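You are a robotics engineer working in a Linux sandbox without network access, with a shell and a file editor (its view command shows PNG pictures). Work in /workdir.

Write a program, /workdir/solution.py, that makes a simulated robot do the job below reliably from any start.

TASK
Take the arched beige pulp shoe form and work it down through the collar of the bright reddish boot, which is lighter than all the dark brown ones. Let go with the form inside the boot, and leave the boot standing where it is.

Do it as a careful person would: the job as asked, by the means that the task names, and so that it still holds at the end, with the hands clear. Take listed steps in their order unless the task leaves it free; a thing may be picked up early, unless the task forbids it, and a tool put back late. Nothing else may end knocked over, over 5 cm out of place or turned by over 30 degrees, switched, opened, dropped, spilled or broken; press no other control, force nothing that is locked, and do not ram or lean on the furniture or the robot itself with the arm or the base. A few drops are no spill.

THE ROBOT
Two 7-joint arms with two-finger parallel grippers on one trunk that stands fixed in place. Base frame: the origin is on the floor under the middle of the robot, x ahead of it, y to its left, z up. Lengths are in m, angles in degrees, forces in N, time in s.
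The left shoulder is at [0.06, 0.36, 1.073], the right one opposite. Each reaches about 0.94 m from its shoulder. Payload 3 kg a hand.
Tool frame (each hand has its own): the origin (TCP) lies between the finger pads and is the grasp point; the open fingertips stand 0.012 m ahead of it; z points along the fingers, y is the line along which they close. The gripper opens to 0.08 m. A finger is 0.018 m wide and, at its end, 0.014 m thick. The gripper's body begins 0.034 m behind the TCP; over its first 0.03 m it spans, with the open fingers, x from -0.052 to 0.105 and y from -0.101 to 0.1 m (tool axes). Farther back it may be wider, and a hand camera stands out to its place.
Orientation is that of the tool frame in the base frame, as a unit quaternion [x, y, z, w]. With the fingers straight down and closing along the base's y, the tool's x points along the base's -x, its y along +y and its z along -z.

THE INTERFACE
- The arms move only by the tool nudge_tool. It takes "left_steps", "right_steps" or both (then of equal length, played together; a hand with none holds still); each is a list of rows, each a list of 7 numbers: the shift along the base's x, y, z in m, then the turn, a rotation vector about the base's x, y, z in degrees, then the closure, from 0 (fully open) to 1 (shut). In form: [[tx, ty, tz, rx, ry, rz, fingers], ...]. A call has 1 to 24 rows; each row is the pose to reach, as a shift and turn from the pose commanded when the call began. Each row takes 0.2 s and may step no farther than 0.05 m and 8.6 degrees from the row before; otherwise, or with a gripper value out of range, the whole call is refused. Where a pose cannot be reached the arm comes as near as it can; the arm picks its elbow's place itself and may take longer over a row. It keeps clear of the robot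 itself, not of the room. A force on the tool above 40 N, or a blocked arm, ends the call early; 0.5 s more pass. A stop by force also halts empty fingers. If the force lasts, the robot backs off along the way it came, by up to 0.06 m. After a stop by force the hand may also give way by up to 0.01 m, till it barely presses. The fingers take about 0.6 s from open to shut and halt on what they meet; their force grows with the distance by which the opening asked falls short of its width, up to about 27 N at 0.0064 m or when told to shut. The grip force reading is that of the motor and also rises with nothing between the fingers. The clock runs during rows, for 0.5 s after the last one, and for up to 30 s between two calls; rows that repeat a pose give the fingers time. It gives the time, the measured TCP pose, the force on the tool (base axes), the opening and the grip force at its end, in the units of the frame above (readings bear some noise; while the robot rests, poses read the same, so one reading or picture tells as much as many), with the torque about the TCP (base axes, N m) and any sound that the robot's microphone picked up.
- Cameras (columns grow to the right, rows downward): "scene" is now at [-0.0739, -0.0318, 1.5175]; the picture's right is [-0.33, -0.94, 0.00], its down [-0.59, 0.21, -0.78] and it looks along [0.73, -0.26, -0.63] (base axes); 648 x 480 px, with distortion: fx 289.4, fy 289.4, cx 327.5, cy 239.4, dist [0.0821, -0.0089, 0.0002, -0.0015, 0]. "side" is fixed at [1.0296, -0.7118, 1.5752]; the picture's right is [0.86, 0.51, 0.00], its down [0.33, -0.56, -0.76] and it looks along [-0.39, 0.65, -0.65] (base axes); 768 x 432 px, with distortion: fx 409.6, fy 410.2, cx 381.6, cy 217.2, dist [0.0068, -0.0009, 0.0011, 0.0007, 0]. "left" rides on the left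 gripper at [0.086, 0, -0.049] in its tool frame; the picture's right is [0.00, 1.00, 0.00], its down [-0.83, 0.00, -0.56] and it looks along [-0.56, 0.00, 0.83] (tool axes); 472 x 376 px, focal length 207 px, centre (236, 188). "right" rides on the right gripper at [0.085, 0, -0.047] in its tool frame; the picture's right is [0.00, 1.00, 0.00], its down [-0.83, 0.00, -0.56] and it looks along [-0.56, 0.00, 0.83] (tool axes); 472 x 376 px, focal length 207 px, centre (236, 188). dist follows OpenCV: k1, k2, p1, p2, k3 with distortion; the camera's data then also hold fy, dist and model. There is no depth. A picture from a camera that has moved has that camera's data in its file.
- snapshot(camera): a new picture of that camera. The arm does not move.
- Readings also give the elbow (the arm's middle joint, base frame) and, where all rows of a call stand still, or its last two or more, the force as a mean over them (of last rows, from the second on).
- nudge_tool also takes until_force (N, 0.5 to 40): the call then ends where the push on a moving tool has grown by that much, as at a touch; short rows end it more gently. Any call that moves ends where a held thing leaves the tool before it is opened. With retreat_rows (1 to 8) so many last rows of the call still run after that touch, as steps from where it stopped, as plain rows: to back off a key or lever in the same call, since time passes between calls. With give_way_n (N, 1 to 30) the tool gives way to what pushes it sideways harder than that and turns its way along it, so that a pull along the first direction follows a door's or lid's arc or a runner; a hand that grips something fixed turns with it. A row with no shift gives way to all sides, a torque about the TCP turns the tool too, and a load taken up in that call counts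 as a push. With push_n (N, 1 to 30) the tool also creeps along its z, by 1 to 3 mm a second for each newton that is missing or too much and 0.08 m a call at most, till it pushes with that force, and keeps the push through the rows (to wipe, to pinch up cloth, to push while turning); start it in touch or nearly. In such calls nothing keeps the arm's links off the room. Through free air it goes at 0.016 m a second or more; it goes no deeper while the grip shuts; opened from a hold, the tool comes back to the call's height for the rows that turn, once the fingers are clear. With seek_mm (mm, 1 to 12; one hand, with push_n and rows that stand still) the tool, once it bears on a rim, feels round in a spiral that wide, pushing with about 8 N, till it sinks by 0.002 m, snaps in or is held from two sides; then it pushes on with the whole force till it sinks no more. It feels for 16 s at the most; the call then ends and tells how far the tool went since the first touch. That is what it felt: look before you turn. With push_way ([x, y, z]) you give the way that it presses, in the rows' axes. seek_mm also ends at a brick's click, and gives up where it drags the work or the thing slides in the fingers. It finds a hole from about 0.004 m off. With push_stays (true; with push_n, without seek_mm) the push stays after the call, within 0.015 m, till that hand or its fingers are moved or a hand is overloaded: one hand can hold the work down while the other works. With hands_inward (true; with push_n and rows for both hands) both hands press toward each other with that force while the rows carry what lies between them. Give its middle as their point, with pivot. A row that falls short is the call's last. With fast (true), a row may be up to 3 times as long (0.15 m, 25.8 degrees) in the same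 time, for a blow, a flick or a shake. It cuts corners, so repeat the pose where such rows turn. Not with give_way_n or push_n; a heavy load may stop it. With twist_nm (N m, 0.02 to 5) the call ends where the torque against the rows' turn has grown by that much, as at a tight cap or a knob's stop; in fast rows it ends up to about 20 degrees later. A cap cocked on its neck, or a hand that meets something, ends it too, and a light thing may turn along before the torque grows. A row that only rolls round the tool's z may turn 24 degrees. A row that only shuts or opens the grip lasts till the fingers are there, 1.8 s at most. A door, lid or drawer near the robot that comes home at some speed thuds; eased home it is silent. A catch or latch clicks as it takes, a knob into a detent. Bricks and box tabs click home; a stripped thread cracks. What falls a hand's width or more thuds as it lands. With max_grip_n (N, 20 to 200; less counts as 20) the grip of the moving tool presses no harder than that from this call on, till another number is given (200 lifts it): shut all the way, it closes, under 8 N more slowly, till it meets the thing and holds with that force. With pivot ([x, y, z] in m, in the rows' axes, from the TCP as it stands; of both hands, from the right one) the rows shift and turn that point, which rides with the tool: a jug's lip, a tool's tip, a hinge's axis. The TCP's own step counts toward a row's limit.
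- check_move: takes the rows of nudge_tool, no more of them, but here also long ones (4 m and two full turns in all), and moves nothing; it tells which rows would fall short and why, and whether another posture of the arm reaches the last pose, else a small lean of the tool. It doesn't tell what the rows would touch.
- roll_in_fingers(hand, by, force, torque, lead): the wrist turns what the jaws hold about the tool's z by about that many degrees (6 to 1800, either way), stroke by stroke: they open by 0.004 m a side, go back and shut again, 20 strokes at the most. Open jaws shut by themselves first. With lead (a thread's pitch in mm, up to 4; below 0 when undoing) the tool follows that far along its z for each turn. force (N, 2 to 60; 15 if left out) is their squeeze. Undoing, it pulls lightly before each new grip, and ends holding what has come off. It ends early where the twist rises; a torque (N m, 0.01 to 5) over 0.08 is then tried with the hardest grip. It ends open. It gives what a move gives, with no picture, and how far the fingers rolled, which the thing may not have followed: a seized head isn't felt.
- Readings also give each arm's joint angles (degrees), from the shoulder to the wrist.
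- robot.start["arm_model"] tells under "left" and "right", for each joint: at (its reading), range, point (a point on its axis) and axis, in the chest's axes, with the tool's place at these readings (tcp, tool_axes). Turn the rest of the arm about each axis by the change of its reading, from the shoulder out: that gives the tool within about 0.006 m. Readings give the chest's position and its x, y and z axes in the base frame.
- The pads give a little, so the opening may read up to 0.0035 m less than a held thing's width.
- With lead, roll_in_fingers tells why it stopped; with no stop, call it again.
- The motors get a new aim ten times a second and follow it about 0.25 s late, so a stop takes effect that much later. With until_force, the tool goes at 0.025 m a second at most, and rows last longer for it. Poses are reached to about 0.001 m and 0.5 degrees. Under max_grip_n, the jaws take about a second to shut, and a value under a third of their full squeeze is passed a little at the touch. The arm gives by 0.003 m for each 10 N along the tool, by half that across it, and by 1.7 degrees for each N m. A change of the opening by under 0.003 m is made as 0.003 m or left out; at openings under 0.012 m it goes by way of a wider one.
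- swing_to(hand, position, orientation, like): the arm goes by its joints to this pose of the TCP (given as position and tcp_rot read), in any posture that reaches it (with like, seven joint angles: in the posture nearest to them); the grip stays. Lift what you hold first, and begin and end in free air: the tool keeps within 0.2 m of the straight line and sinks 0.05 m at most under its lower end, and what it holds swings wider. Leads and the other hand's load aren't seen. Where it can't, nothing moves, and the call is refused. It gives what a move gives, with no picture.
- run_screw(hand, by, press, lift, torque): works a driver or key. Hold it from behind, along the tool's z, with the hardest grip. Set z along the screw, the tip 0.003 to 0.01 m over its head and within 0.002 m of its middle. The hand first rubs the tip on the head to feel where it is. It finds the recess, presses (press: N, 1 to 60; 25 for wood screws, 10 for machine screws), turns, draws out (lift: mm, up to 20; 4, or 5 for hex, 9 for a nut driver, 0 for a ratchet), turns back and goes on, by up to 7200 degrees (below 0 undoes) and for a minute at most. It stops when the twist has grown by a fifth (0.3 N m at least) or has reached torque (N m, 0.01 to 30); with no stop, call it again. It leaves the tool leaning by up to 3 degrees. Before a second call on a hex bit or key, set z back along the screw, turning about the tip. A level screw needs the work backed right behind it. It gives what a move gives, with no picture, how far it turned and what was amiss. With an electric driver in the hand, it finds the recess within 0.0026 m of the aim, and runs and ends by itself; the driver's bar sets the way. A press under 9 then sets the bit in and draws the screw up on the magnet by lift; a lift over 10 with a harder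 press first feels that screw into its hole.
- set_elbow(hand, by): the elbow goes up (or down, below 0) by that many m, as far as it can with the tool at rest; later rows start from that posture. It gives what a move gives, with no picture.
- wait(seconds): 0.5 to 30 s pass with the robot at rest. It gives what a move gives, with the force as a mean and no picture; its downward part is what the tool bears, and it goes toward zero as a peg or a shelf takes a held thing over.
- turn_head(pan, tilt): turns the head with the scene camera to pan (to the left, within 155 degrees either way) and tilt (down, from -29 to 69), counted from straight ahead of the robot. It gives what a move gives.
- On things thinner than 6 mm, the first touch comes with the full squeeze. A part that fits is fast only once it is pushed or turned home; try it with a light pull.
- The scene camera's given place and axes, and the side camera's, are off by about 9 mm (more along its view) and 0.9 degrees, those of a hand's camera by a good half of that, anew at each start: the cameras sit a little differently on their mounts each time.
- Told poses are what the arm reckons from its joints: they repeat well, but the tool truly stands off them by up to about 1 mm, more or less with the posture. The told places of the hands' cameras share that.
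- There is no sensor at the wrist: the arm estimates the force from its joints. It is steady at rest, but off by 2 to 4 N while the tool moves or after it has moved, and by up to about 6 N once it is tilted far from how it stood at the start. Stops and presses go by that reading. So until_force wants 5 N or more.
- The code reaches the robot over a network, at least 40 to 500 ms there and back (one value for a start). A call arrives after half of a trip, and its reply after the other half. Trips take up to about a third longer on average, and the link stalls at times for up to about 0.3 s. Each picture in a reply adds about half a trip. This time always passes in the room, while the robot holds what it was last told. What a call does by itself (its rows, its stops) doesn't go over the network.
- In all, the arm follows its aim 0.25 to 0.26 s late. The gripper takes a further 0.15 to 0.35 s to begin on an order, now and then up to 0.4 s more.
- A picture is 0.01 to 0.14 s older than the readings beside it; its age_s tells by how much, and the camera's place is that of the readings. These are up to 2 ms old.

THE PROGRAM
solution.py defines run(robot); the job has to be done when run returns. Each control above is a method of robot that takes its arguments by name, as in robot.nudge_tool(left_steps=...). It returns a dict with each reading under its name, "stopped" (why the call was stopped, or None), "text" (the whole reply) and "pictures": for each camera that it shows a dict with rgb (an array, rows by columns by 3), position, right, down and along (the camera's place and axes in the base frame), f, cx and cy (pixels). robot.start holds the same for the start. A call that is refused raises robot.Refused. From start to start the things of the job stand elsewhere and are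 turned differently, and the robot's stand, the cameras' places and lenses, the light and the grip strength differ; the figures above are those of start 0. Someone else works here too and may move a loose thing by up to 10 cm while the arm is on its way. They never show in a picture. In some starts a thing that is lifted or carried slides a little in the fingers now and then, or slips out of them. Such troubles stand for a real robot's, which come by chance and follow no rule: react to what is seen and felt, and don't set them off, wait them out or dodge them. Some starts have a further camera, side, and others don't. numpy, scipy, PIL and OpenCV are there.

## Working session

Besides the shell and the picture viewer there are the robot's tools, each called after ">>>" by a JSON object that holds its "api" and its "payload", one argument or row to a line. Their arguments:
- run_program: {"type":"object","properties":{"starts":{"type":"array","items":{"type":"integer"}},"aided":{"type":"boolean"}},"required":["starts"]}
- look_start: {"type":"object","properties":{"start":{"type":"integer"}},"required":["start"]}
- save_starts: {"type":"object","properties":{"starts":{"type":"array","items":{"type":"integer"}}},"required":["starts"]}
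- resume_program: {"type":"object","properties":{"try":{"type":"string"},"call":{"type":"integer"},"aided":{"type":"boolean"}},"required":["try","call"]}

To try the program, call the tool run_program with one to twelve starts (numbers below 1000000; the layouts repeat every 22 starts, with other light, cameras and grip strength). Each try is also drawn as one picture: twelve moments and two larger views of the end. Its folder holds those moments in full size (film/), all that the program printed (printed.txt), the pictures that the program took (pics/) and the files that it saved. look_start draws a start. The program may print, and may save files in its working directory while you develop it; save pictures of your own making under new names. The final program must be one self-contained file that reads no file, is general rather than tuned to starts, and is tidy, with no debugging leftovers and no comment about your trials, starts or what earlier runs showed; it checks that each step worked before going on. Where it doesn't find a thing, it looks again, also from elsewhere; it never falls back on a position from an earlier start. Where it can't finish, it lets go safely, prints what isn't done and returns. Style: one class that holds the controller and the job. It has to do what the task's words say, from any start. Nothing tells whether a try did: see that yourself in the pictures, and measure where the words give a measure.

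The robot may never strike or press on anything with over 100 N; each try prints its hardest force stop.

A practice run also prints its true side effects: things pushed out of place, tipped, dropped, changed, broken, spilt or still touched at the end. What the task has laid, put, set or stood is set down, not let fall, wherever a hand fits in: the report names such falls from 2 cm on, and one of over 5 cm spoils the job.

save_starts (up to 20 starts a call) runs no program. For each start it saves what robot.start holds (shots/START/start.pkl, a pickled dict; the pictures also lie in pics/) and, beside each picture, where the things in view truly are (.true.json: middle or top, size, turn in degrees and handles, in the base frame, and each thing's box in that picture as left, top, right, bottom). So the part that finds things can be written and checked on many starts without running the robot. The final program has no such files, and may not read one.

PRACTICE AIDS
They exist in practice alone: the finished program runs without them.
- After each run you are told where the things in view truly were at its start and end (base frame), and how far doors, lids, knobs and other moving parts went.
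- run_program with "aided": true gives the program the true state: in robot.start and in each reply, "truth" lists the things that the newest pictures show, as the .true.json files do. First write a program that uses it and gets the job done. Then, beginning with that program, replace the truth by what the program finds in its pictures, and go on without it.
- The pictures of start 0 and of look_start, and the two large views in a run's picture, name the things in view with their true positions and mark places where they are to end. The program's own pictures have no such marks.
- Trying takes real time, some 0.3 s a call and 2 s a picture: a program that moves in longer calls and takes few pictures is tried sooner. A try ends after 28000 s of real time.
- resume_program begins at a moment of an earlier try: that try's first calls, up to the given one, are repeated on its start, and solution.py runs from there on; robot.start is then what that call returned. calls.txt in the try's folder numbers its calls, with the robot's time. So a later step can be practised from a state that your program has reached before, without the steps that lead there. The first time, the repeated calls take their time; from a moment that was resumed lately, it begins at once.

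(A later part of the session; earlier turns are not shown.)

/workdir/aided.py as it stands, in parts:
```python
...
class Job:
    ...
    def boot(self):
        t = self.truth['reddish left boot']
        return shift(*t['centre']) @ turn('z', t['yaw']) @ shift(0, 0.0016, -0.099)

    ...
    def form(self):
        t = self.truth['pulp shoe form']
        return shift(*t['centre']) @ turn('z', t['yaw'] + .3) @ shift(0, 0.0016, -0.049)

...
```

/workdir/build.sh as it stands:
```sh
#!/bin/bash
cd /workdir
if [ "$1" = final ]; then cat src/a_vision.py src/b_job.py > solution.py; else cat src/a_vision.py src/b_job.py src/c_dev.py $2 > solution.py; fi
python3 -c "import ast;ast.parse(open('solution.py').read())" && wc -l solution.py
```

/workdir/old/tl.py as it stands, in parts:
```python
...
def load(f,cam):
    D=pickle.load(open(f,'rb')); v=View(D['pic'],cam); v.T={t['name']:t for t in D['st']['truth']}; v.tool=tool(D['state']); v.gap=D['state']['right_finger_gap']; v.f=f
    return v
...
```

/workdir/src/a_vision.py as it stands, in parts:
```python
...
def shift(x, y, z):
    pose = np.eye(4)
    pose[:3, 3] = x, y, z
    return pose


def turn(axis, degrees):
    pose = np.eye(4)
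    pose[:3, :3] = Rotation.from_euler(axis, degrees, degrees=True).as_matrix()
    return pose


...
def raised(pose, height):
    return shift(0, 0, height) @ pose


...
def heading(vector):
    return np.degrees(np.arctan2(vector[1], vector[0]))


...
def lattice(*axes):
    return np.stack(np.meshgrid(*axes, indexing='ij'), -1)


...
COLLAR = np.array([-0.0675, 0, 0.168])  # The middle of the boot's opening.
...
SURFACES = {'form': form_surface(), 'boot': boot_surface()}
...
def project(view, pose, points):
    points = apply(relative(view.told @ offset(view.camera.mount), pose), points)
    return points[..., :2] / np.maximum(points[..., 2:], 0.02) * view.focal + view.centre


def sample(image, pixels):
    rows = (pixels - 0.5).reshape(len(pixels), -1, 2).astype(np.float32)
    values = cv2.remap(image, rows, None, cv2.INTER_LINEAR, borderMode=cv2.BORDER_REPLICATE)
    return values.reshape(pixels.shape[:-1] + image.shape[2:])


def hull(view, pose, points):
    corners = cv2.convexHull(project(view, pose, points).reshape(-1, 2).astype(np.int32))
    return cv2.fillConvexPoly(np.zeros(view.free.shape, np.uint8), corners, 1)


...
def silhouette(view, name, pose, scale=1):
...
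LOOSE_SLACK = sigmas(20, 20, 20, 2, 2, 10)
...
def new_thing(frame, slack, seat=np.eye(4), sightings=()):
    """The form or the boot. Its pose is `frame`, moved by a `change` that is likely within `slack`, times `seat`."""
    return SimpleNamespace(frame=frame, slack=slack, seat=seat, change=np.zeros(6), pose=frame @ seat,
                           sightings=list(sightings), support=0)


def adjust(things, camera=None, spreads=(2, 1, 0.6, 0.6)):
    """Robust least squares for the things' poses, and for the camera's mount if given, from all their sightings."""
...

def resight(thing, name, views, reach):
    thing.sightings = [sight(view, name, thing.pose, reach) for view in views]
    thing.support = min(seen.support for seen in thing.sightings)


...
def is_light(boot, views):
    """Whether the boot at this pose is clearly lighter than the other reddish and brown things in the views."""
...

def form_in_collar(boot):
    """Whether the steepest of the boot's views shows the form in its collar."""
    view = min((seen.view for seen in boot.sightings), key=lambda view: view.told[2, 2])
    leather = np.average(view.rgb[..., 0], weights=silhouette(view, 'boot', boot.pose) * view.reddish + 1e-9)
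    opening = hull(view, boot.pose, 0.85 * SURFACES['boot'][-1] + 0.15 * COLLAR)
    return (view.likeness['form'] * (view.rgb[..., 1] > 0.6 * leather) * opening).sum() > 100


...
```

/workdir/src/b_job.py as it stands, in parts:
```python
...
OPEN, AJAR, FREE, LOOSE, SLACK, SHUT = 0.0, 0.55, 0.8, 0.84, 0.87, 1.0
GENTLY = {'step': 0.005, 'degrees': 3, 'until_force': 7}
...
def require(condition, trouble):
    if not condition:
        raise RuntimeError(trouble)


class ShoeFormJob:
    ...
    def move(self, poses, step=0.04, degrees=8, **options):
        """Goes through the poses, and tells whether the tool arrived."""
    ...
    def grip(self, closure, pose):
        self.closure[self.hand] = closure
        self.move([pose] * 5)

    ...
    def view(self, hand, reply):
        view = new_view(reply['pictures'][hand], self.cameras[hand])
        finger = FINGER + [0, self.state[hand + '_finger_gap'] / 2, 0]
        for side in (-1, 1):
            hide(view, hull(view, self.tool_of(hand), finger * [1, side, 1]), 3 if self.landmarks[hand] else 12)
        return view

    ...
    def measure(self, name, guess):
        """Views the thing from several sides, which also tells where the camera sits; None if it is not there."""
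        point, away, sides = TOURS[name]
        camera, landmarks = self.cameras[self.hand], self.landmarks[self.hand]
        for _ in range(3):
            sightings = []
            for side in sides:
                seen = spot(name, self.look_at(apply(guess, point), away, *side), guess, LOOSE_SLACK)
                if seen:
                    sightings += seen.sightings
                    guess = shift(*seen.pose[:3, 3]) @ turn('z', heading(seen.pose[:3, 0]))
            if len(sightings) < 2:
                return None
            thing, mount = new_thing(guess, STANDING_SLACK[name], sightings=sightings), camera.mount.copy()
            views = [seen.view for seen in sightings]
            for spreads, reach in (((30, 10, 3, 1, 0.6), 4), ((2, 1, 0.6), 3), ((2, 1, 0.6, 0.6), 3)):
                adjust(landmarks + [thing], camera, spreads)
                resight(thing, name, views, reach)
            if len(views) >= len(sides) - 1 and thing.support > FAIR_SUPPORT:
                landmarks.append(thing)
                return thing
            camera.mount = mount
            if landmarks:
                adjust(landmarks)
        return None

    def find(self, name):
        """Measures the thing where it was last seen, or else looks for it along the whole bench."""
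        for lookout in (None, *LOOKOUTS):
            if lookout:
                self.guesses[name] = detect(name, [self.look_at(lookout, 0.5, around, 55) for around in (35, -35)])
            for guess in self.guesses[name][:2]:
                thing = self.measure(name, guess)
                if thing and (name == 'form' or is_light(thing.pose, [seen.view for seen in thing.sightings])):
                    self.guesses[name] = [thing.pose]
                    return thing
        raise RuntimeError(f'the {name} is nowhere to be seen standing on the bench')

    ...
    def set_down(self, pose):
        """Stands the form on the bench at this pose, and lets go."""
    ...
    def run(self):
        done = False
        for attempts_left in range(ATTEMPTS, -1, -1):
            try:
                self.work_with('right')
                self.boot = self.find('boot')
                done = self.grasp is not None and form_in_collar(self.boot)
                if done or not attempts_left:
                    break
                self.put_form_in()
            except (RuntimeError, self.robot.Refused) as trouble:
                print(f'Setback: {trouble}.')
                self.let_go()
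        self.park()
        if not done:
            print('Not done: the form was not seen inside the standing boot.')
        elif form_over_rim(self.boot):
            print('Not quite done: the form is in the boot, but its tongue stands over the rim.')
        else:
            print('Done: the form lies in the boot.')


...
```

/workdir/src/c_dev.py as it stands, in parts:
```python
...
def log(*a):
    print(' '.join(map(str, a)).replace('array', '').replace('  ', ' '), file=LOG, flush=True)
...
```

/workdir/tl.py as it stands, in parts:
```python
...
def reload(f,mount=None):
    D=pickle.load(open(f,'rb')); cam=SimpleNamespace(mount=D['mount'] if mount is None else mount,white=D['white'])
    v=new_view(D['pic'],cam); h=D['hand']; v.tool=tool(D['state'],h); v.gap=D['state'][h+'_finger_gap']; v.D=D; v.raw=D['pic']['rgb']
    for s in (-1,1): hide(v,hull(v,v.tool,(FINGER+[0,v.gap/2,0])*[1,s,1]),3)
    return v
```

>>> {"api": "run_program", "payload": {
  "starts": [478280,626913,874194,151803,781334,469067,184762,336145,273226,646039,786290]
}}

```text
start 478280: the program ran to its end; ended at 95 s after 54 calls; force stops 0; side effects: none; picture: runs/025_start478280/film.png
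truly, at the start (base frame, m): pulp shoe form middle [0.812, 0.086, 0.864], turned -2.0 degrees; reddish left boot middle [0.793, -0.279, 0.859], turned 129.0 degrees; crepe rubber block middle [0.659, 0.072, 0.827], turned -66.0 degrees; wrapping sheet middle [0.76, 0.184, 0.816], its own corners [[0.628, 0.41, 0.818], [0.586, 0.005, 0.817], [0.884, -0.036, 0.818], [0.927, 0.369, 0.816]], 100% lying open
truly, at the end (base frame, m): pulp shoe form middle [0.801, -0.293, 0.836], turned 128.0 degrees; reddish left boot middle [0.791, -0.278, 0.859], turned 128.0 degrees
Done: the form lies in the boot.

start 626913: the program ran to its end; ended at 100 s after 52 calls; force stops 0; side effects: none; picture: runs/025_start626913/film.png
truly, at the start (base frame, m): pulp shoe form middle [0.762, 0.186, 0.864], turned -2.0 degrees; reddish left boot middle [0.659, -0.206, 0.859], turned 87.0 degrees
truly, at the end (base frame, m): pulp shoe form middle [0.657, -0.225, 0.836], turned 87.0 degrees; reddish left boot middle [0.659, -0.205, 0.859], turned 87.0 degrees
Done: the form lies in the boot.

start 874194: the program ran to its end; ended at 89 s after 52 calls; force stops 0; side effects: none; picture: runs/025_start874194/film.png
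truly, at the start (base frame, m): pulp shoe form middle [0.862, 0.136, 0.864], turned -2.0 degrees; reddish left boot middle [0.797, -0.131, 0.859], turned 16.0 degrees
truly, at the end (base frame, m): pulp shoe form middle [0.788, -0.135, 0.835], turned 16.0 degrees; reddish left boot middle [0.799, -0.131, 0.859], turned 16.0 degrees
Not quite done: the form is in the boot, but its tongue stands over the rim.

start 151803: the program ran to its end; ended at 97 s after 54 calls; force stops 0; side effects: none; picture: runs/025_start151803/film.png
truly, at the start (base frame, m): pulp shoe form middle [0.812, 0.136, 0.864], turned -2.0 degrees; reddish left boot middle [0.802, -0.246, 0.859], turned -124.0 degrees; crepe rubber block middle [0.659, 0.122, 0.827], turned -66.0 degrees; wrapping sheet middle [0.76, 0.234, 0.816], its own corners [[0.628, 0.46, 0.818], [0.586, 0.055, 0.817], [0.884, 0.014, 0.818], [0.927, 0.419, 0.816]], 100% lying open; tied sheet bundle middle [0.757, 0.267, 0.787], turned -96.0 degrees
truly, at the end (base frame, m): pulp shoe form middle [0.8, -0.249, 0.834], turned -121.0 degrees; reddish left boot middle [0.799, -0.248, 0.859], turned -123.0 degrees
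Done: the form lies in the boot.

start 781334: the program ran to its end; ended at 98 s after 51 calls; force stops 0; side effects: none; picture: runs/025_start781334/film.png
truly, at the start (base frame, m): pulp shoe form middle [0.862, 0.186, 0.864], turned -2.0 degrees; reddish left boot middle [0.836, -0.235, 0.859], turned 3.0 degrees
truly, at the end (base frame, m): pulp shoe form middle [0.836, -0.233, 0.834], turned 4.0 degrees; reddish left boot middle [0.838, -0.236, 0.859], turned 2.0 degrees
Done: the form lies in the boot.

start 469067: the program ran to its end; ended at 107 s after 52 calls; force stops 0; side effects: none; picture: runs/025_start469067/film.png
truly, at the start (base frame, m): pulp shoe form middle [0.762, 0.136, 0.864], turned -2.0 degrees; reddish left boot middle [0.668, -0.154, 0.859], turned 117.0 degrees; crepe rubber block middle [0.609, 0.122, 0.827], turned -66.0 degrees
truly, at the end (base frame, m): pulp shoe form middle [0.665, -0.151, 0.834], turned 119.0 degrees; reddish left boot middle [0.668, -0.153, 0.859], turned 117.0 degrees
Done: the form lies in the boot.

start 184762: the program ran to its end; ended at 89 s after 52 calls; force stops 0; side effects: none; picture: runs/025_start184762/film.png
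truly, at the start (base frame, m): pulp shoe form middle [0.812, 0.136, 0.864], turned -2.0 degrees; reddish left boot middle [0.795, -0.209, 0.859], turned -49.0 degrees
truly, at the end (base frame, m): pulp shoe form middle [0.787, -0.199, 0.836], turned -47.0 degrees; reddish left boot middle [0.796, -0.212, 0.859], turned -49.0 degrees
Done: the form lies in the boot.

start 336145: the program ran to its end; ended at 102 s after 54 calls; force stops 0; side effects: none; picture: runs/025_start336145/film.png
truly, at the start (base frame, m): pulp shoe form middle [0.762, 0.136, 0.864], turned -2.0 degrees; reddish left boot middle [0.709, -0.262, 0.859], turned 151.0 degrees; crepe rubber block middle [0.609, 0.121, 0.827], turned -66.0 degrees
truly, at the end (base frame, m): pulp shoe form middle [0.712, -0.266, 0.835], turned 150.0 degrees; reddish left boot middle [0.706, -0.262, 0.859], turned 149.0 degrees
Done: the form lies in the boot.

start 273226: the program ran to its end; ended at 85 s after 52 calls; force stops 0; side effects: none; picture: runs/025_start273226/film.png
truly, at the start (base frame, m): pulp shoe form middle [0.862, 0.136, 0.864], turned -2.0 degrees; reddish left boot middle [0.834, -0.142, 0.859], turned -34.0 degrees; crepe rubber block middle [0.709, 0.121, 0.827], turned -66.0 degrees; wrapping sheet middle [0.81, 0.233, 0.816], its own corners [[0.678, 0.46, 0.818], [0.636, 0.055, 0.817], [0.934, 0.014, 0.818], [0.977, 0.419, 0.816]], 100% lying open; tied sheet bundle middle [0.807, 0.267, 0.787], turned -96.0 degrees
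truly, at the end (base frame, m): pulp shoe form middle [0.825, -0.135, 0.836], turned -32.0 degrees; reddish left boot middle [0.839, -0.147, 0.859], turned -33.0 degrees
Done: the form lies in the boot.

start 646039: the program ran to its end; ended at 98 s after 52 calls; force stops 0; side effects: none; picture: runs/025_start646039/film.png
truly, at the start (base frame, m): pulp shoe form middle [0.812, 0.086, 0.864], turned -2.0 degrees; reddish left boot middle [0.73, -0.29, 0.859], turned 44.0 degrees
truly, at the end (base frame, m): pulp shoe form middle [0.72, -0.298, 0.835], turned 45.0 degrees; reddish left boot middle [0.731, -0.289, 0.859], turned 44.0 degrees
Done: the form lies in the boot.

start 786290: the program ran to its end; ended at 105 s after 54 calls; force stops 0; side effects: none; picture: runs/025_start786290/film.png
truly, at the start (base frame, m): pulp shoe form middle [0.862, 0.136, 0.864], turned -2.0 degrees; reddish left boot middle [0.786, -0.283, 0.859], turned 151.0 degrees; crepe rubber block middle [0.709, 0.122, 0.827], turned -66.0 degrees
truly, at the end (base frame, m): pulp shoe form middle [0.79, -0.286, 0.835], turned 152.0 degrees; reddish left boot middle [0.784, -0.282, 0.859], turned 151.0 degrees
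Done: the form lies in the boot.
```

```bash
cd /workdir && for d in runs/025_*; do echo == $d; grep -E "MISS|plan|laid|clock" $d/log.txt; done; cat runs/025_start874194/log.txt; ls runs/025_start874194; cat sheet.py
```

```text
== runs/025_start151803
plan right ([(-1, -10)], [2])
laid [-45.  -0.4 152.3]
clock 97.0 looks 16 cpu 5
== runs/025_start184762
plan right ([(-1, -5)], [1])
laid [-45.5  0. 151.7]
clock 88.9 looks 16 cpu 6
== runs/025_start273226
plan right ([(-1, -15)], [1])
laid [-43.7  0.1 152.2]
clock 85.0 looks 16 cpu 5
== runs/025_start336145
plan right ([(-1, 5)], [0])
laid [-43.7 -0.8 151.4]
clock 102.0 looks 16 cpu 5
== runs/025_start469067
plan right ([(-1, 0)], [0])
laid [-44.8 -0.2 151.9]
clock 106.9 looks 16 cpu 5
== runs/025_start478280
plan right ([(-1, 5)], [2])
laid [-44.9  0.1 151.4]
clock 95.3 looks 16 cpu 6
== runs/025_start626913
plan right ([(-1, 0)], [0])
laid [-44.7  0.8 151. ]
clock 100.0 looks 16 cpu 5
== runs/025_start646039
plan right ([(-1, 0)], [0])
laid [-43.8 -0.5 151.7]
clock 97.4 looks 16 cpu 6
== runs/025_start781334
plan right ([(-1, -15)], [1])
MISS 12 lay_down stopped in row 20 (right hand): the force on the tool change [-0.8 4.8 -0.4 0.1 -0.1 0.2] [-3.3, 2.1, 0.1] [-5.1, 51.6, 17.0, 64.7, 4.2, 73.4, -85.6] [-48.6  0.7 152.4]
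laid [-48.6  0.7 152.4]
clock 97.6 looks 16 cpu 5
== runs/025_start786290
plan right ([(-1, 0)], [2])
laid [-45.  0.6 151.2]
clock 105.0 looks 16 cpu 5
== runs/025_start874194
plan right ([(-1, 0)], [1])
laid [-44.  -0.7 152.3]
clock 88.8 looks 16 cpu 5
measure boot right 0 4 (([ 797.2, -130.1, 763. ]), 16.3, [0.8, 0.83, 0.92, 0.94], ([-1.4, -7.7, 1.5, -0.4, 0.6, -0.3]))
measure form right 4 7 (([861.2, 135.7, 818.6]), -1.3, [0.92, 0.85, 0.87], ([ 0.4, -8.8, 0.6, -0.5, 0.3, -0.3]))
plan right ([(-1, 0)], [1])
grasp 10 0.0024 [-0. -0. 0. -0. -0. 0.] {}
grasp 11 0.0024 [-0. -0. 0. -0. -0. 0.] {}
grasp 12 0.0024 [-0. -0. 0. -0. -0. 0.] {}
laid [-44.  -0.7 152.3]
measure boot right 12 16 (([ 799.3, -130.6, 761.5]), 16.1, [0.78, 0.77, 0.92, 0.93], ([-0.7, -9.4, 1.7, -0.4, 0.4, -0.1]))
clock 88.8 looks 16 cpu 5
calls.txt
film
film.png
log.txt
pics
printed.txt
solution.py
v_00_lookat.pkl
v_01_lookat.pkl
v_02_lookat.pkl
v_03_lookat.pkl
v_04_lookat.pkl
v_05_lookat.pkl
v_06_lookat.pkl
v_07_checkform.pkl
v_08_checkform.pkl
v_09_checkgrasp.pkl
v_10_checkgrasp.pkl
v_11_checkgrasp.pkl
v_12_lookat.pkl
v_13_lookat.pkl
v_14_lookat.pkl
v_15_lookat.pkl
import sys,pickle,glob,cv2,numpy as np
out,cols,sc=sys.argv[1],int(sys.argv[2]),float(sys.argv[3]); ims=[]
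for f in sys.argv[4:]:
    d=pickle.load(open(f,'rb')); im=d['pic']['rgb'][::-1,::-1,::-1].copy()
    im=cv2.resize(im,None,fx=sc,fy=sc,interpolation=cv2.INTER_AREA if sc<1 else cv2.INTER_CUBIC)
    cv2.putText(im,f.split('runs/')[-1].replace('.pkl',''),(3,12),0,.4,(0,255,255)); ims.append(im)
while len(ims)%cols: ims.append(ims[0]*0)
cv2.imwrite(out,np.vstack([np.hstack(ims[i:i+cols]) for i in range(0,len(ims),cols)]))
```

View /workdir/runs/025_start874194/film.png

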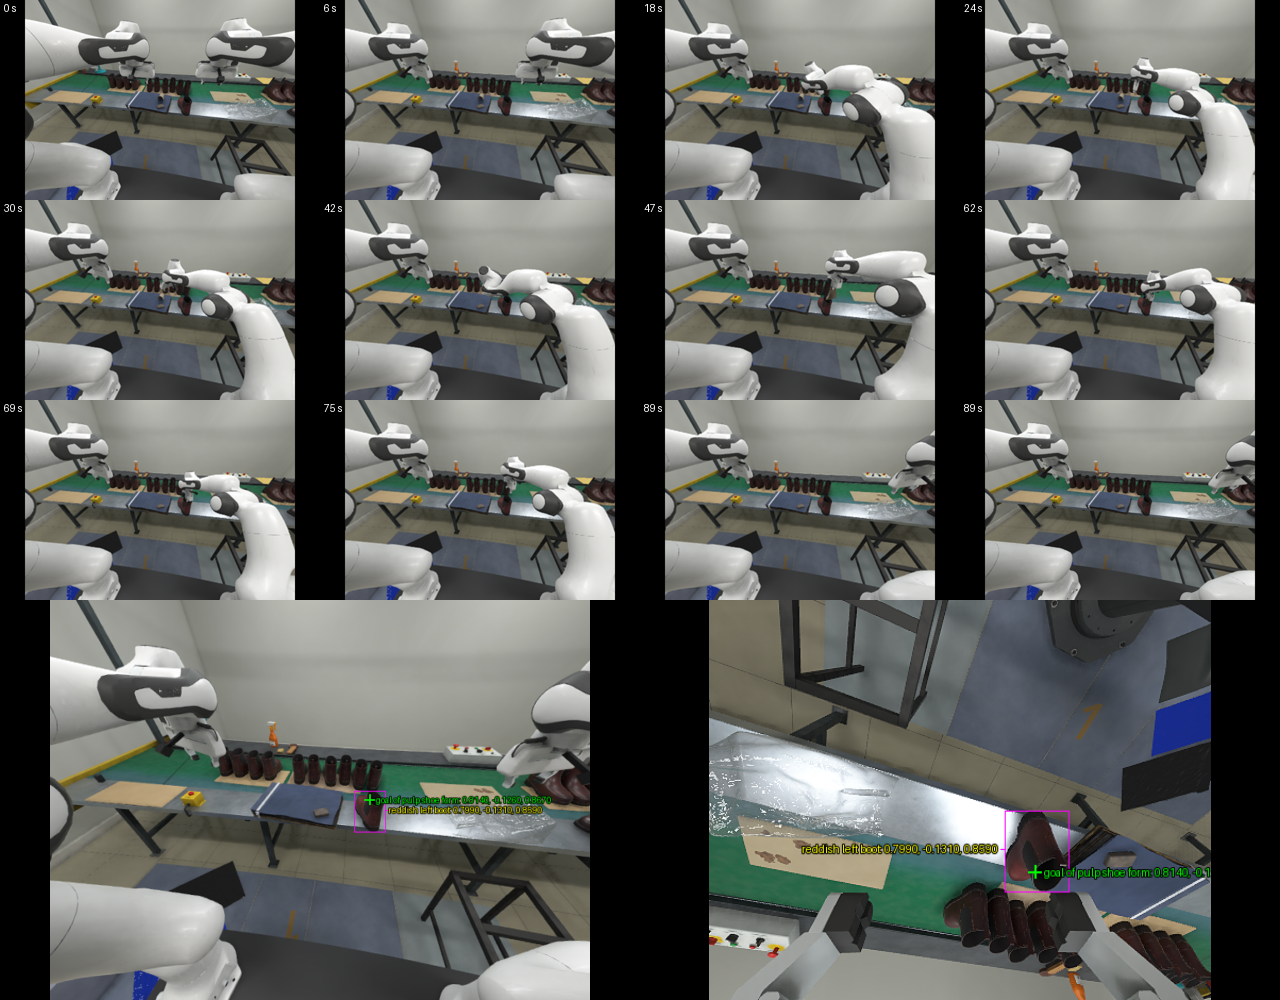

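```bash
cd /workdir && python3 sheet.py pics/a.png 2 1.4 runs/025_start874194/v_1[2-5]*.pkl; cat t14.py
```

```text
exec(open('tl.py').read())
for d in sorted(glob.glob('runs/02[01]_start*')):
    F=sorted(glob.glob(d+'/v_*.pkl')); o=d[-4:]
    for fs,D in ((F[:4],pickle.load(open(F[5],'rb'))),(F[-4:],pickle.load(open(F[-1],'rb')))):
        vs=[reload(f,D['mount']) for f in fs]; b=new_thing(D['boot'],LOOSE_SLACK); resight(b,'boot',vs,3)
        own, others = [], []
        for view in vs:
            inside, leather = silhouette(view, 'boot', b.pose) > 0, view.reddish * view.free > 0.7
            own.extend(view.rgb[inside & leather, 0]); others.extend(view.rgb[~inside & leather, 0])
        o+=f' | {int(form_in_collar(b))}{int(form_over_rim(b))} {np.median(own)/np.median(others):.2f} {len(others)/len(own):.1f}'
    print(o)
```

View /workdir/pics/a.png

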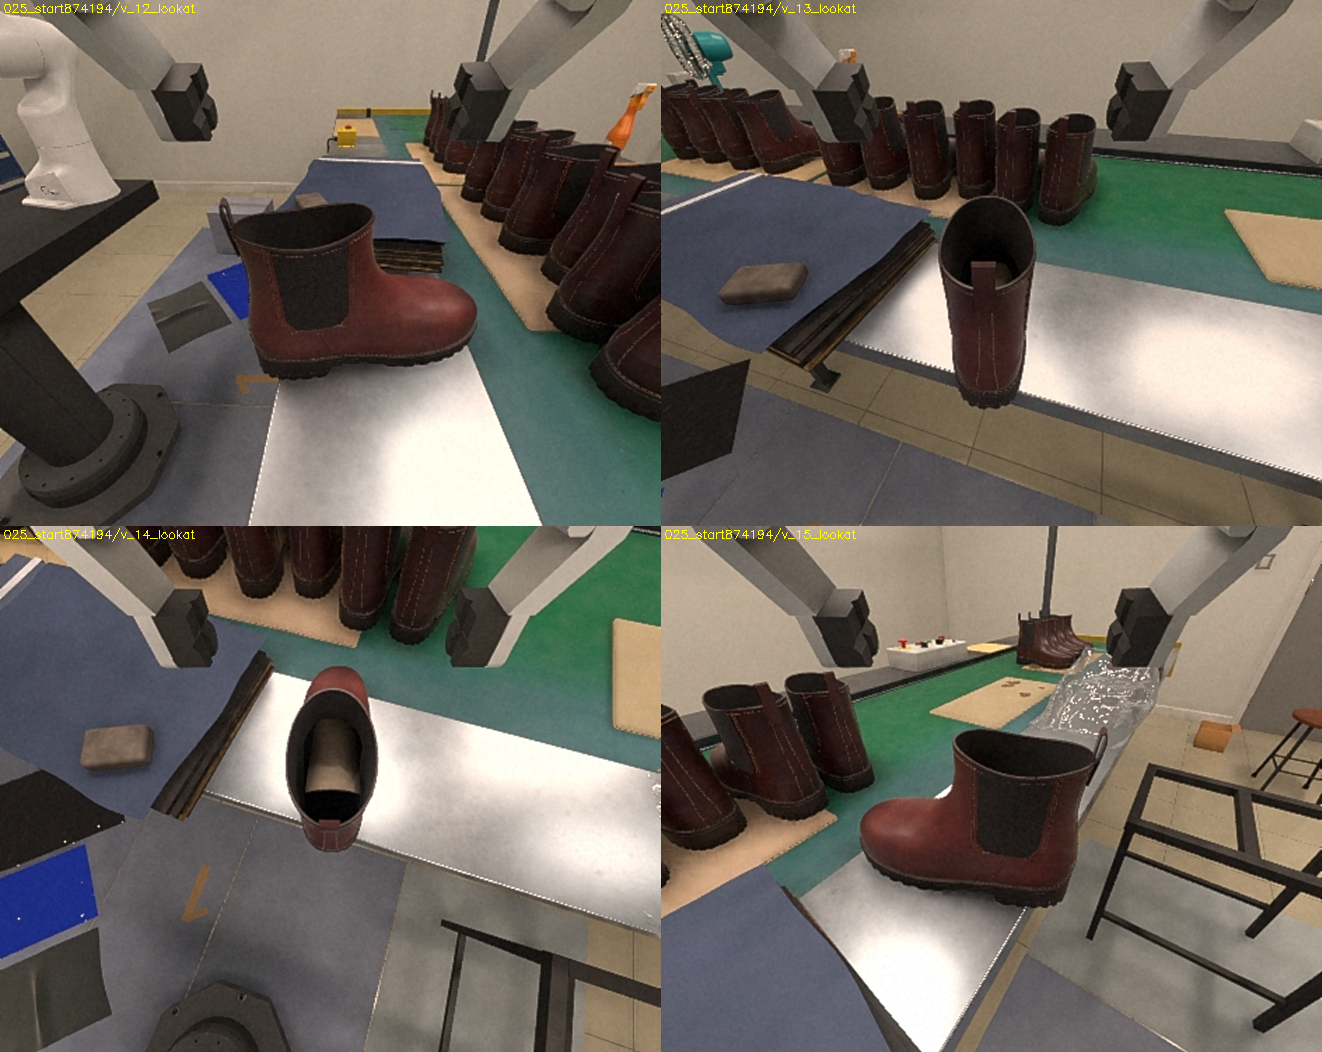

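```bash
cd /workdir && export OMP_NUM_THREADS=1 && cat > t15.py <<'EOF'
exec(open('tl.py').read())
def beige(view, boot):
    leather = np.average(view.rgb[..., 0], weights=silhouette(view, 'boot', boot.pose) * view.reddish + 1e-9)
    return view.likeness['form'] * (view.rgb[..., 1] > 0.6 * leather)
for d in sorted(glob.glob('runs/02[015]_start*')):
    F=sorted(glob.glob(d+'/v_*.pkl')); o=d[5:]
    for fs,D in ((F[:4],pickle.load(open(F[5],'rb'))),(F[-4:],pickle.load(open(F[-1],'rb')))):
        vs=[reload(f,D['mount']) for f in fs]; b=new_thing(D['boot'],LOOSE_SLACK); resight(b,'boot',vs,3); adjust([b])
        spots = COLLAR + lattice(np.arange(-20, 21), np.arange(-10, 11), np.arange(2, 14)) * 0.003
        m=np.min([sample(v.likeness['form'], project(v, b.pose, spots)) for v in vs],0)>.5
        sp2 = COLLAR + lattice(np.arange(-16, 17), np.arange(-5, 6), np.arange(1, 5)) * 0.003
        m2=np.min([sample(beige(v,b), project(v, b.pose, sp2)) for v in vs],0)>.5
        m3=[int((np.min([sample(beige(v,b), project(v, b.pose, sp2-[0,0,dz])) for v in vs],0)>.5).sum()) for dz in (.02,.04)]
        o+=f' | {m.sum()} {(spots[m].mean(0)-COLLAR)*1e3 if m.sum()>5 else ""} new {m2.sum()} {m3}'
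    print(o)
EOF
python3 t15.py
```

```text
020_start1000 | 0  new 0 [0, 0] | 0  new 0 [0, 0]
020_start1001 | 0  new 0 [0, 0] | 0  new 0 [0, 0]
020_start1002 | 0  new 0 [0, 0] | 0  new 0 [0, 0]
020_start1003 | 0  new 0 [0, 0] | 0  new 0 [0, 0]
020_start1004 | 0  new 0 [0, 0] | 0  new 0 [0, 0]
020_start1005 | 0  new 0 [0, 0] | 0  new 0 [0, 0]
020_start1006 | 0  new 0 [0, 0] | 0  new 0 [0, 0]
020_start1007 | 0  new 0 [0, 0] | 5  new 0 [0, 0]
021_start1008 | 0  new 0 [0, 0] | 0  new 0 [0, 0]
021_start1009 | 0  new 0 [0, 0] | 0  new 0 [0, 0]
021_start1010 | 0  new 0 [0, 0] | 0  new 0 [0, 0]
021_start1011 | 0  new 0 [0, 0] | 0  new 0 [0, 0]
021_start1012 | 0  new 0 [0, 0] | 0  new 0 [0, 0]
021_start1013 | 0  new 0 [0, 0] | 0  new 0 [0, 0]
021_start1014 | 0  new 0 [0, 0] | 0  new 0 [0, 0]
021_start1015 | 0  new 0 [0, 0] | 0  new 0 [0, 0]
021_start1016 | 0  new 0 [0, 0] | 0  new 0 [0, 0]
021_start1017 | 0  new 0 [0, 0] | 0  new 0 [0, 0]
021_start1018 | 0  new 0 [0, 0] | 0  new 0 [0, 0]
021_start1019 | 0  new 0 [0, 0] | 0  new 0 [0, 0]
025_start151803 | 0  new 0 [0, 0] | 0  new 0 [0, 0]
025_start184762 | 0  new 0 [0, 0] | 0  new 0 [0, 0]
025_start273226 | 0  new 0 [0, 0] | 0  new 0 [0, 0]
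025_start336145 | 0  new 0 [0, 0] | 0  new 0 [0, 0]
025_start469067 | 0  new 0 [0, 0] | 0  new 0 [0, 0]
025_start478280 | 0  new 0 [0, 0] | 0  new 0 [0, 0]
025_start626913 | 0  new 0 [0, 0] | 0  new 0 [0, 0]
025_start646039 | 0  new 0 [0, 0] | 0  new 0 [0, 0]
025_start781334 | 0  new 0 [0, 0] | 0  new 0 [0, 0]
025_start786290 | 0  new 0 [0, 0] | 0  new 0 [0, 0]
025_start874194 | 0  new 0 [0, 0] | 37 [15.57  1.14 10.22] new 0 [0, 0]
```

```bash
cd /workdir && python3 - <<'EOF'
s=open('src/a_vision.py').read()
i=s.index('def form_in_collar')
s=s[:i]+'''def pulp(view, boot):
    """How much each pixel is like the form, and brighter than the boot's dark lining."""
    leather = np.average(view.rgb[..., 0], weights=silhouette(view, 'boot', boot) * view.reddish + 1e-9)
    return view.likeness['form'] * (view.rgb[..., 1] > 0.6 * leather)


def form_in_collar(boot, views):
    """Whether the steepest of the views shows the form in the boot's collar."""
    view = min(views, key=lambda view: view.told[2, 2])
    return (pulp(view, boot) * hull(view, boot, 0.85 * SURFACES['boot'][-1] + 0.15 * COLLAR)).sum() > 100


def form_over_rim(boot, views):
    """Whether all of the views agree on something beige just above the boot's opening."""
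    spots = COLLAR + lattice(np.arange(-18, 19), np.arange(-6, 7), np.arange(1, 5)) * 0.003
    return (np.min([sample(pulp(view, boot), project(view, boot, spots)) for view in views], 0) > 0.5).sum() > 20
'''
s=s.replace('''def resight(''','''def views_of(thing):
    return [seen.view for seen in thing.sightings]


def resight(''')
open('src/a_vision.py','w').write(s)
s=open('src/b_job.py').read()
s=s.replace("form_in_collar(self.boot)","form_in_collar(self.boot.pose, views_of(self.boot))").replace("form_over_rim(self.boot)","form_over_rim(self.boot.pose, views_of(self.boot))")
s=s.replace("is_light(thing.pose, [seen.view for seen in thing.sightings])","is_light(thing.pose, views_of(thing))")
s=s.replace("views = [seen.view for seen in sightings]","views = views_of(thing)")
open('src/b_job.py','w').write(s)
EOF
cat > src/e_faults.py <<'EOF'


class Faulty(Dev):
    fault = None
    fired = 0
    def once(self, name):
        if self.fault == name and not self.fired:
            self.fired = 1; log('FAULT', name); return True
    def take_form(self, grasp):
        if self.once('move_form'):
            old, guesses = self.form, self.guesses['form']
            super().take_form(grasp)
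            self.set_down(shift(MOVE[0], MOVE[1], 0) @ old.pose @ turn('z', MOVE[2]))
            self.guesses['form'] = guesses; self.grasp = None
        if self.once('move_boot'):
            self.boot = new_thing(shift(.06, -.06, 0) @ self.boot.pose @ turn('z', 15), LOOSE_SLACK); self.guesses['boot'] = [self.boot.pose]
        super().take_form(grasp)
    def check_grasp(self):
        if self.once('drop_low'):
            self.grip(AJAR, self.tool); self.grip(SHUT, self.tool)
        return super().check_grasp()
    def carry(self, pose):
        if self.once('drop_mid'):
            super().carry(raised(self.form.pose, .12)); self.grip(AJAR, self.tool); self.grip(SHUT, self.tool)
        ok = super().carry(pose)
        if self.once('slide'):
            self.grip(SLACK, self.tool); self.grip(SHUT, self.tool)
        return ok
    def work_in(self, route):
        if self.once('drop_collar'):
            self.move([pose @ self.grasp for pose in route[:DEPTH]], **GENTLY); self.grip(FREE, self.tool); self.grip(SHUT, self.tool)
            require(self.holding, 'the form is not in the fingers')
        return super().work_in(route)
    def plan(self, routes, most):
        if self.fault in ('nearer', 'left') and self.fired < (1 if self.fault == 'nearer' else 2):
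            self.fired += 1; log('FAULT', self.fault); return None
        return super().plan(routes, most)
    def run(self):
        if self.once('lookout'): self.guesses = {'form': [], 'boot': []}
        super().run()

MOVE, DEPTH = (0.03, -0.08, 25), 6
def run(robot):
    job = Faulty(robot)
    here = job.guesses['boot'][0]
    table = {(793, -279): 'move_form', (659, -206): 'move_boot', (797, -131): 'drop_low', (802, -246): 'slide', (836, -235): 'left', (668, -154): 'drop_collar',
             (795, -209): 'nearer', (709, -262): 'lookout', (730, -290): 'drop_mid'}
    yaws = dict(zip(table, (129, 87, 16, -124, 3, 117, -49, 151, 44)))
    key = min(table, key=lambda k: np.hypot(k[0] - here[0, 3] * 1e3, k[1] - here[1, 3] * 1e3) + 3 * abs((heading(here[:3, 0]) - yaws[k] + 180) % 360 - 180))
    job.fault = table[key]
    print('fault', job.fault)
    job.run()
EOF
./build.sh dev src/e_faults.py
```

```text
904 solution.py
```

>>> {"api": "run_program", "payload": {
  "starts": [0,1,2,3,4,5,6,7,9],
  "aided": true
}}

```text
start 0: the program ran to its end; ended at 175 s after 86 calls; force stops 0; side effects: none; picture: runs/026_start0/film.png
truly, at the start (base frame, m): pulp shoe form middle [0.812, 0.086, 0.864], turned -2.0 degrees; reddish left boot middle [0.793, -0.279, 0.859], turned 129.0 degrees
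truly, at the end (base frame, m): pulp shoe form middle [0.795, -0.285, 0.835], turned 129.0 degrees; reddish left boot middle [0.79, -0.277, 0.859], turned 128.0 degrees
fault move_form
Setback: the form is not where it was measured.
Done: the form lies in the boot.

start 1: the program ran to its end; ended at 147 s after 86 calls; force stops 0; side effects: none; picture: runs/026_start1/film.png
truly, at the start (base frame, m): pulp shoe form middle [0.762, 0.186, 0.864], turned -2.0 degrees; reddish left boot middle [0.659, -0.206, 0.859], turned 87.0 degrees; crepe rubber block middle [0.609, 0.171, 0.827], turned -66.0 degrees; wrapping sheet middle [0.71, 0.283, 0.816], its own corners [[0.578, 0.51, 0.818], [0.536, 0.105, 0.817], [0.834, 0.064, 0.818], [0.877, 0.469, 0.816]], 100% lying open
truly, at the end (base frame, m): pulp shoe form middle [0.659, -0.199, 0.833], turned 87.0 degrees; reddish left boot middle [0.659, -0.205, 0.859], turned 87.0 degrees
fault move_boot
Setback: the boot is not where it was measured.
Done: the form lies in the boot.

start 2: the program ran to its end; ended at 139 s after 80 calls; force stops 0; side effects: none; picture: runs/026_start2/film.png
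truly, at the start (base frame, m): pulp shoe form middle [0.862, 0.136, 0.864], turned -2.0 degrees; reddish left boot middle [0.797, -0.131, 0.859], turned 16.0 degrees; crepe rubber block middle [0.709, 0.122, 0.827], turned -66.0 degrees
truly, at the end (base frame, m): pulp shoe form middle [0.782, -0.134, 0.836], turned 17.0 degrees; reddish left boot middle [0.798, -0.131, 0.859], turned 16.0 degrees
fault drop_low
Setback: the form is not in the fingers.
Done: the form lies in the boot.

start 3: the program ran to its end; ended at 82 s after 42 calls; force stops 0; side effects: none; picture: runs/026_start3/film.png
truly, at the start (base frame, m): pulp shoe form middle [0.812, 0.136, 0.864], turned -2.0 degrees; reddish left boot middle [0.802, -0.246, 0.859], turned -124.0 degrees; crepe rubber block middle [0.659, 0.121, 0.827], turned -66.0 degrees; wrapping sheet middle [0.76, 0.233, 0.816], its own corners [[0.628, 0.46, 0.818], [0.586, 0.055, 0.817], [0.884, 0.014, 0.818], [0.927, 0.419, 0.816]], 100% lying open
truly, at the end (base frame, m): pulp shoe form middle [0.835, -0.222, 0.894], turned -27.0 degrees; reddish left boot middle [0.802, -0.246, 0.859], turned -124.0 degrees
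fault slide
Setback: the form is not in the fingers.
Not quite done: the form is in the boot, but its tongue stands over the rim.

start 4: the program ran to its end; ended at 146 s after 79 calls; force stops 0; side effects: none; picture: runs/026_start4/film.png
truly, at the start (base frame, m): pulp shoe form middle [0.862, 0.186, 0.864], turned -2.0 degrees; reddish left boot middle [0.836, -0.235, 0.859], turned 3.0 degrees; crepe rubber block middle [0.709, 0.171, 0.827], turned -66.0 degrees; wrapping sheet middle [0.81, 0.283, 0.816], its own corners [[0.678, 0.51, 0.818], [0.636, 0.105, 0.817], [0.934, 0.064, 0.818], [0.977, 0.469, 0.816]], 100% lying open
truly, at the end (base frame, m): pulp shoe form middle [0.833, -0.234, 0.835], turned 5.0 degrees; reddish left boot middle [0.839, -0.235, 0.859], turned 2.0 degrees
fault left
Done: the form lies in the boot.

start 5: the program ran to its end; ended at 96 s after 43 calls; force stops 0; side effects: none; picture: runs/026_start5/film.png
truly, at the start (base frame, m): pulp shoe form middle [0.762, 0.136, 0.864], turned -2.0 degrees; reddish left boot middle [0.668, -0.154, 0.859], turned 117.0 degrees; crepe rubber block middle [0.609, 0.121, 0.827], turned -66.0 degrees
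truly, at the end (base frame, m): pulp shoe form middle [0.676, -0.174, 0.874], turned 118.0 degrees; reddish left boot middle [0.668, -0.154, 0.859], turned 117.0 degrees
fault drop_collar
Setback: the form is not in the fingers.
Not quite done: the form is in the boot, but its tongue stands over the rim.

start 6: the program ran to its end; ended at 126 s after 72 calls; force stops 0; side effects: none; picture: runs/026_start6/film.png
truly, at the start (base frame, m): pulp shoe form middle [0.812, 0.136, 0.864], turned -2.0 degrees; reddish left boot middle [0.795, -0.209, 0.859], turned -49.0 degrees; crepe rubber block middle [0.659, 0.121, 0.827], turned -66.0 degrees; wrapping sheet middle [0.76, 0.233, 0.816], its own corners [[0.628, 0.46, 0.818], [0.586, 0.055, 0.817], [0.884, 0.014, 0.818], [0.927, 0.419, 0.816]], 100% lying open; tied sheet bundle middle [0.757, 0.267, 0.787], turned -96.0 degrees
truly, at the end (base frame, m): pulp shoe form middle [0.79, -0.204, 0.835], turned -49.0 degrees; reddish left boot middle [0.795, -0.21, 0.859], turned -49.0 degrees
fault nearer
Done: the form lies in the boot.

start 7: the program ran to its end; ended at 116 s after 62 calls; force stops 0; side effects: none; picture: runs/026_start7/film.png
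truly, at the start (base frame, m): pulp shoe form middle [0.762, 0.136, 0.864], turned -2.0 degrees; reddish left boot middle [0.709, -0.262, 0.859], turned 151.0 degrees; crepe rubber block middle [0.609, 0.121, 0.827], turned -66.0 degrees; wrapping sheet middle [0.71, 0.233, 0.816], its own corners [[0.578, 0.46, 0.818], [0.536, 0.055, 0.817], [0.834, 0.014, 0.818], [0.877, 0.419, 0.816]], 100% lying open
truly, at the end (base frame, m): pulp shoe form middle [0.723, -0.273, 0.836], turned 149.0 degrees; reddish left boot middle [0.706, -0.261, 0.859], turned 150.0 degrees
fault lookout
Done: the form lies in the boot.

start 9: the program ran to its end; ended at 137 s after 84 calls; force stops 0; side effects: none; picture: runs/026_start9/film.png
truly, at the start (base frame, m): pulp shoe form middle [0.812, 0.086, 0.864], turned -2.0 degrees; reddish left boot middle [0.73, -0.289, 0.859], turned 44.0 degrees
truly, at the end (base frame, m): pulp shoe form middle [0.739, -0.279, 0.833], turned 46.0 degrees; reddish left boot middle [0.731, -0.288, 0.859], turned 44.0 degrees
fault drop_mid
Setback: the form is not in the fingers.
Done: the form lies in the boot.
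```

```bash
cd /workdir && python3 sheet.py pics/a.png 4 0.8 $(ls runs/026_start3/v_*.pkl | tail -4) $(ls runs/026_start5/v_*.pkl | tail -4); grep -h -E "MISS|FAULT|plan" runs/026_*/log.txt | cut -c1-200; cat clear.py | head -60
```

```text
plan right ([(-1, 5)], [2])
FAULT move_form
plan right ([(1, -5)], [2])
plan right ([(-1, 0)], [0])
FAULT move_boot
plan right ([(-1, 0)], [0])
plan right ([(-1, 0)], [1])
FAULT drop_low
plan right ([(-1, 0)], [1])
plan right ([(-1, -10)], [2])
FAULT slide
FAULT left
FAULT left
plan left ([(1, 0)], [0])
plan right ([(-1, -20)], [1])
MISS 21 lay_down stopped in row 20 (right hand): the force on the tool change [-0.3 5.5 -0.2 0.2 -0.1 -0.5] [-1.9, 0.7, -0.5] [-8.8, 52.4, 21.9, 65.5, 3.7, 72.7, -86.7] [-49.3  0.2 152.3]
plan right ([(-1, 0)], [0])
FAULT drop_collar
FAULT nearer
plan right ([(-1, 0)], [0])
plan right ([(-1, -5)], [1])
FAULT lookout
plan right ([(-1, 5)], [0])
plan right ([(-1, 0)], [0])
FAULT drop_mid
plan right ([(-1, 0)], [0])
import numpy as np
from scipy.spatial import cKDTree
from scipy.ndimage import zoom, map_coordinates
import os
B=np.load('boot_model.npz')['S']*1000; F=np.load('form_model.npz')['S']*1000
B[...,1]-=1.7
if not os.path.exists('sdf.npy'):
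    Bd=zoom(B,(4,3,1),order=1)
    N=np.cross(np.gradient(Bd,axis=1),np.gradient(Bd,axis=0)); N/=np.linalg.norm(N,axis=2)[...,None]+1e-9
    P=Bd.reshape(-1,3); N=N.reshape(-1,3); T=cKDTree(P)
    g=np.stack(np.meshgrid(np.arange(-170,150,2.),np.arange(-60,61,2.),np.arange(0,220,2.),indexing='ij'),-1)
    d,i=T.query(g.reshape(-1,3)); s=-((g.reshape(-1,3)-P[i])*N[i]).sum(1)
    top=i>=len(P)-Bd.shape[1]
    sd=np.where(top&(g.reshape(-1,3)[:,2]>P[i,2]),np.where(s>0,d,g.reshape(-1,3)[:,2]-P[i,2]),np.sign(s)*d)
    np.save('sdf.npy',sd.reshape(g.shape[:3]))
SD=np.load('sdf.npy')
def sdf(X): return map_coordinates(SD,((X-[-170,-60,0])/2).reshape(-1,3).T,order=1,mode='nearest').reshape(X.shape[:-1])-2.3
GP=np.array([-70.,0,83.5])
FP=F[::2,::2].reshape(-1,3)
def placed(ph,x,z,pts=FP):
    c,s=np.cos(np.radians(ph)),np.sin(np.radians(ph)); d=pts-GP
    return np.stack([x+c*d[:,0]+s*d[:,2],d[:,1],z-s*d[:,0]+c*d[:,2]],1)
if __name__=='__main__':
    print('z   '+''.join(f'{p:>22}' for p in range(10,75,10)))
    for z in range(340,139,-10):
        row=f'{z} '
        for ph in range(10,75,10):
            xs=np.arange(-190,10,2); c=np.array([sdf(placed(ph,x,z)).min() for x in xs]); k=c.argmax(); ok=xs[c>0]
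            toe=placed(ph,0,z)[:,2].min()
            row+=f' |{min(c[k],9.9):4.1f}@{xs[k]:4d} '+(f'{ok.min():4d}:{ok.max():4d}' if len(ok) else ' '*9)+('*' if toe<26 else ' ')
        print(row)
```

View /workdir/pics/a.png

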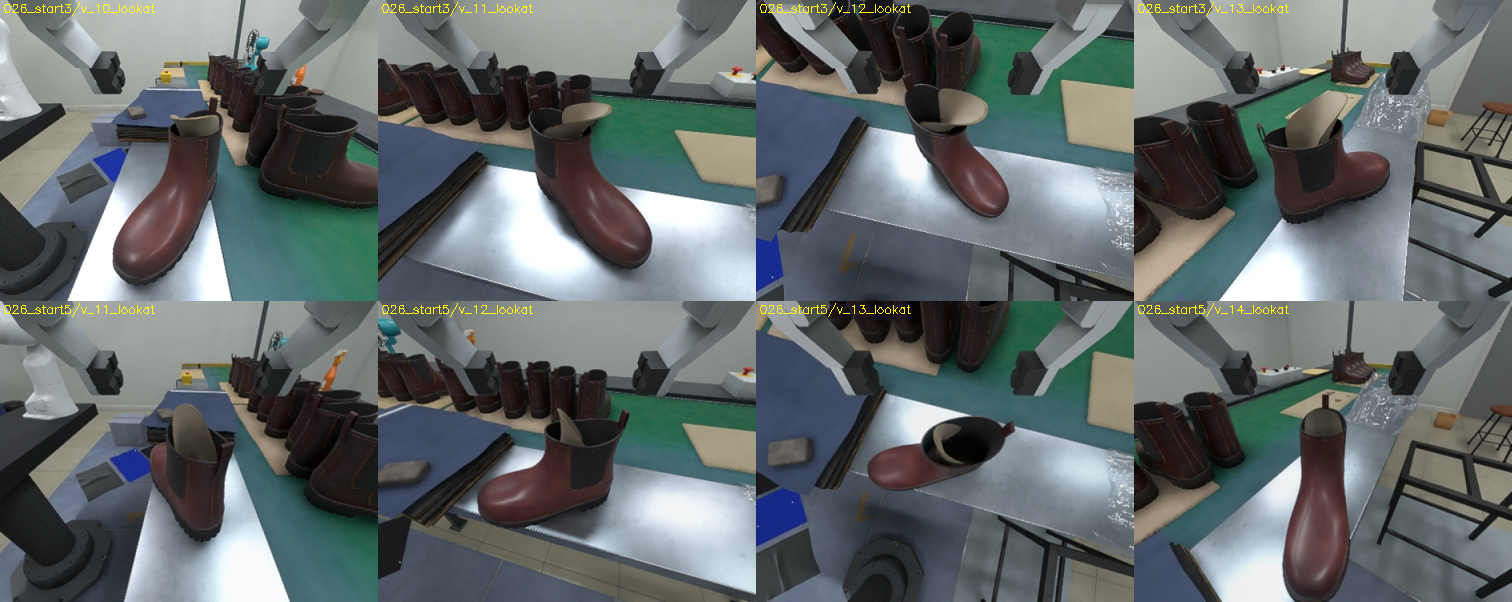

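```bash
cd /workdir && ./build.sh
```

```text
852 solution.py
```

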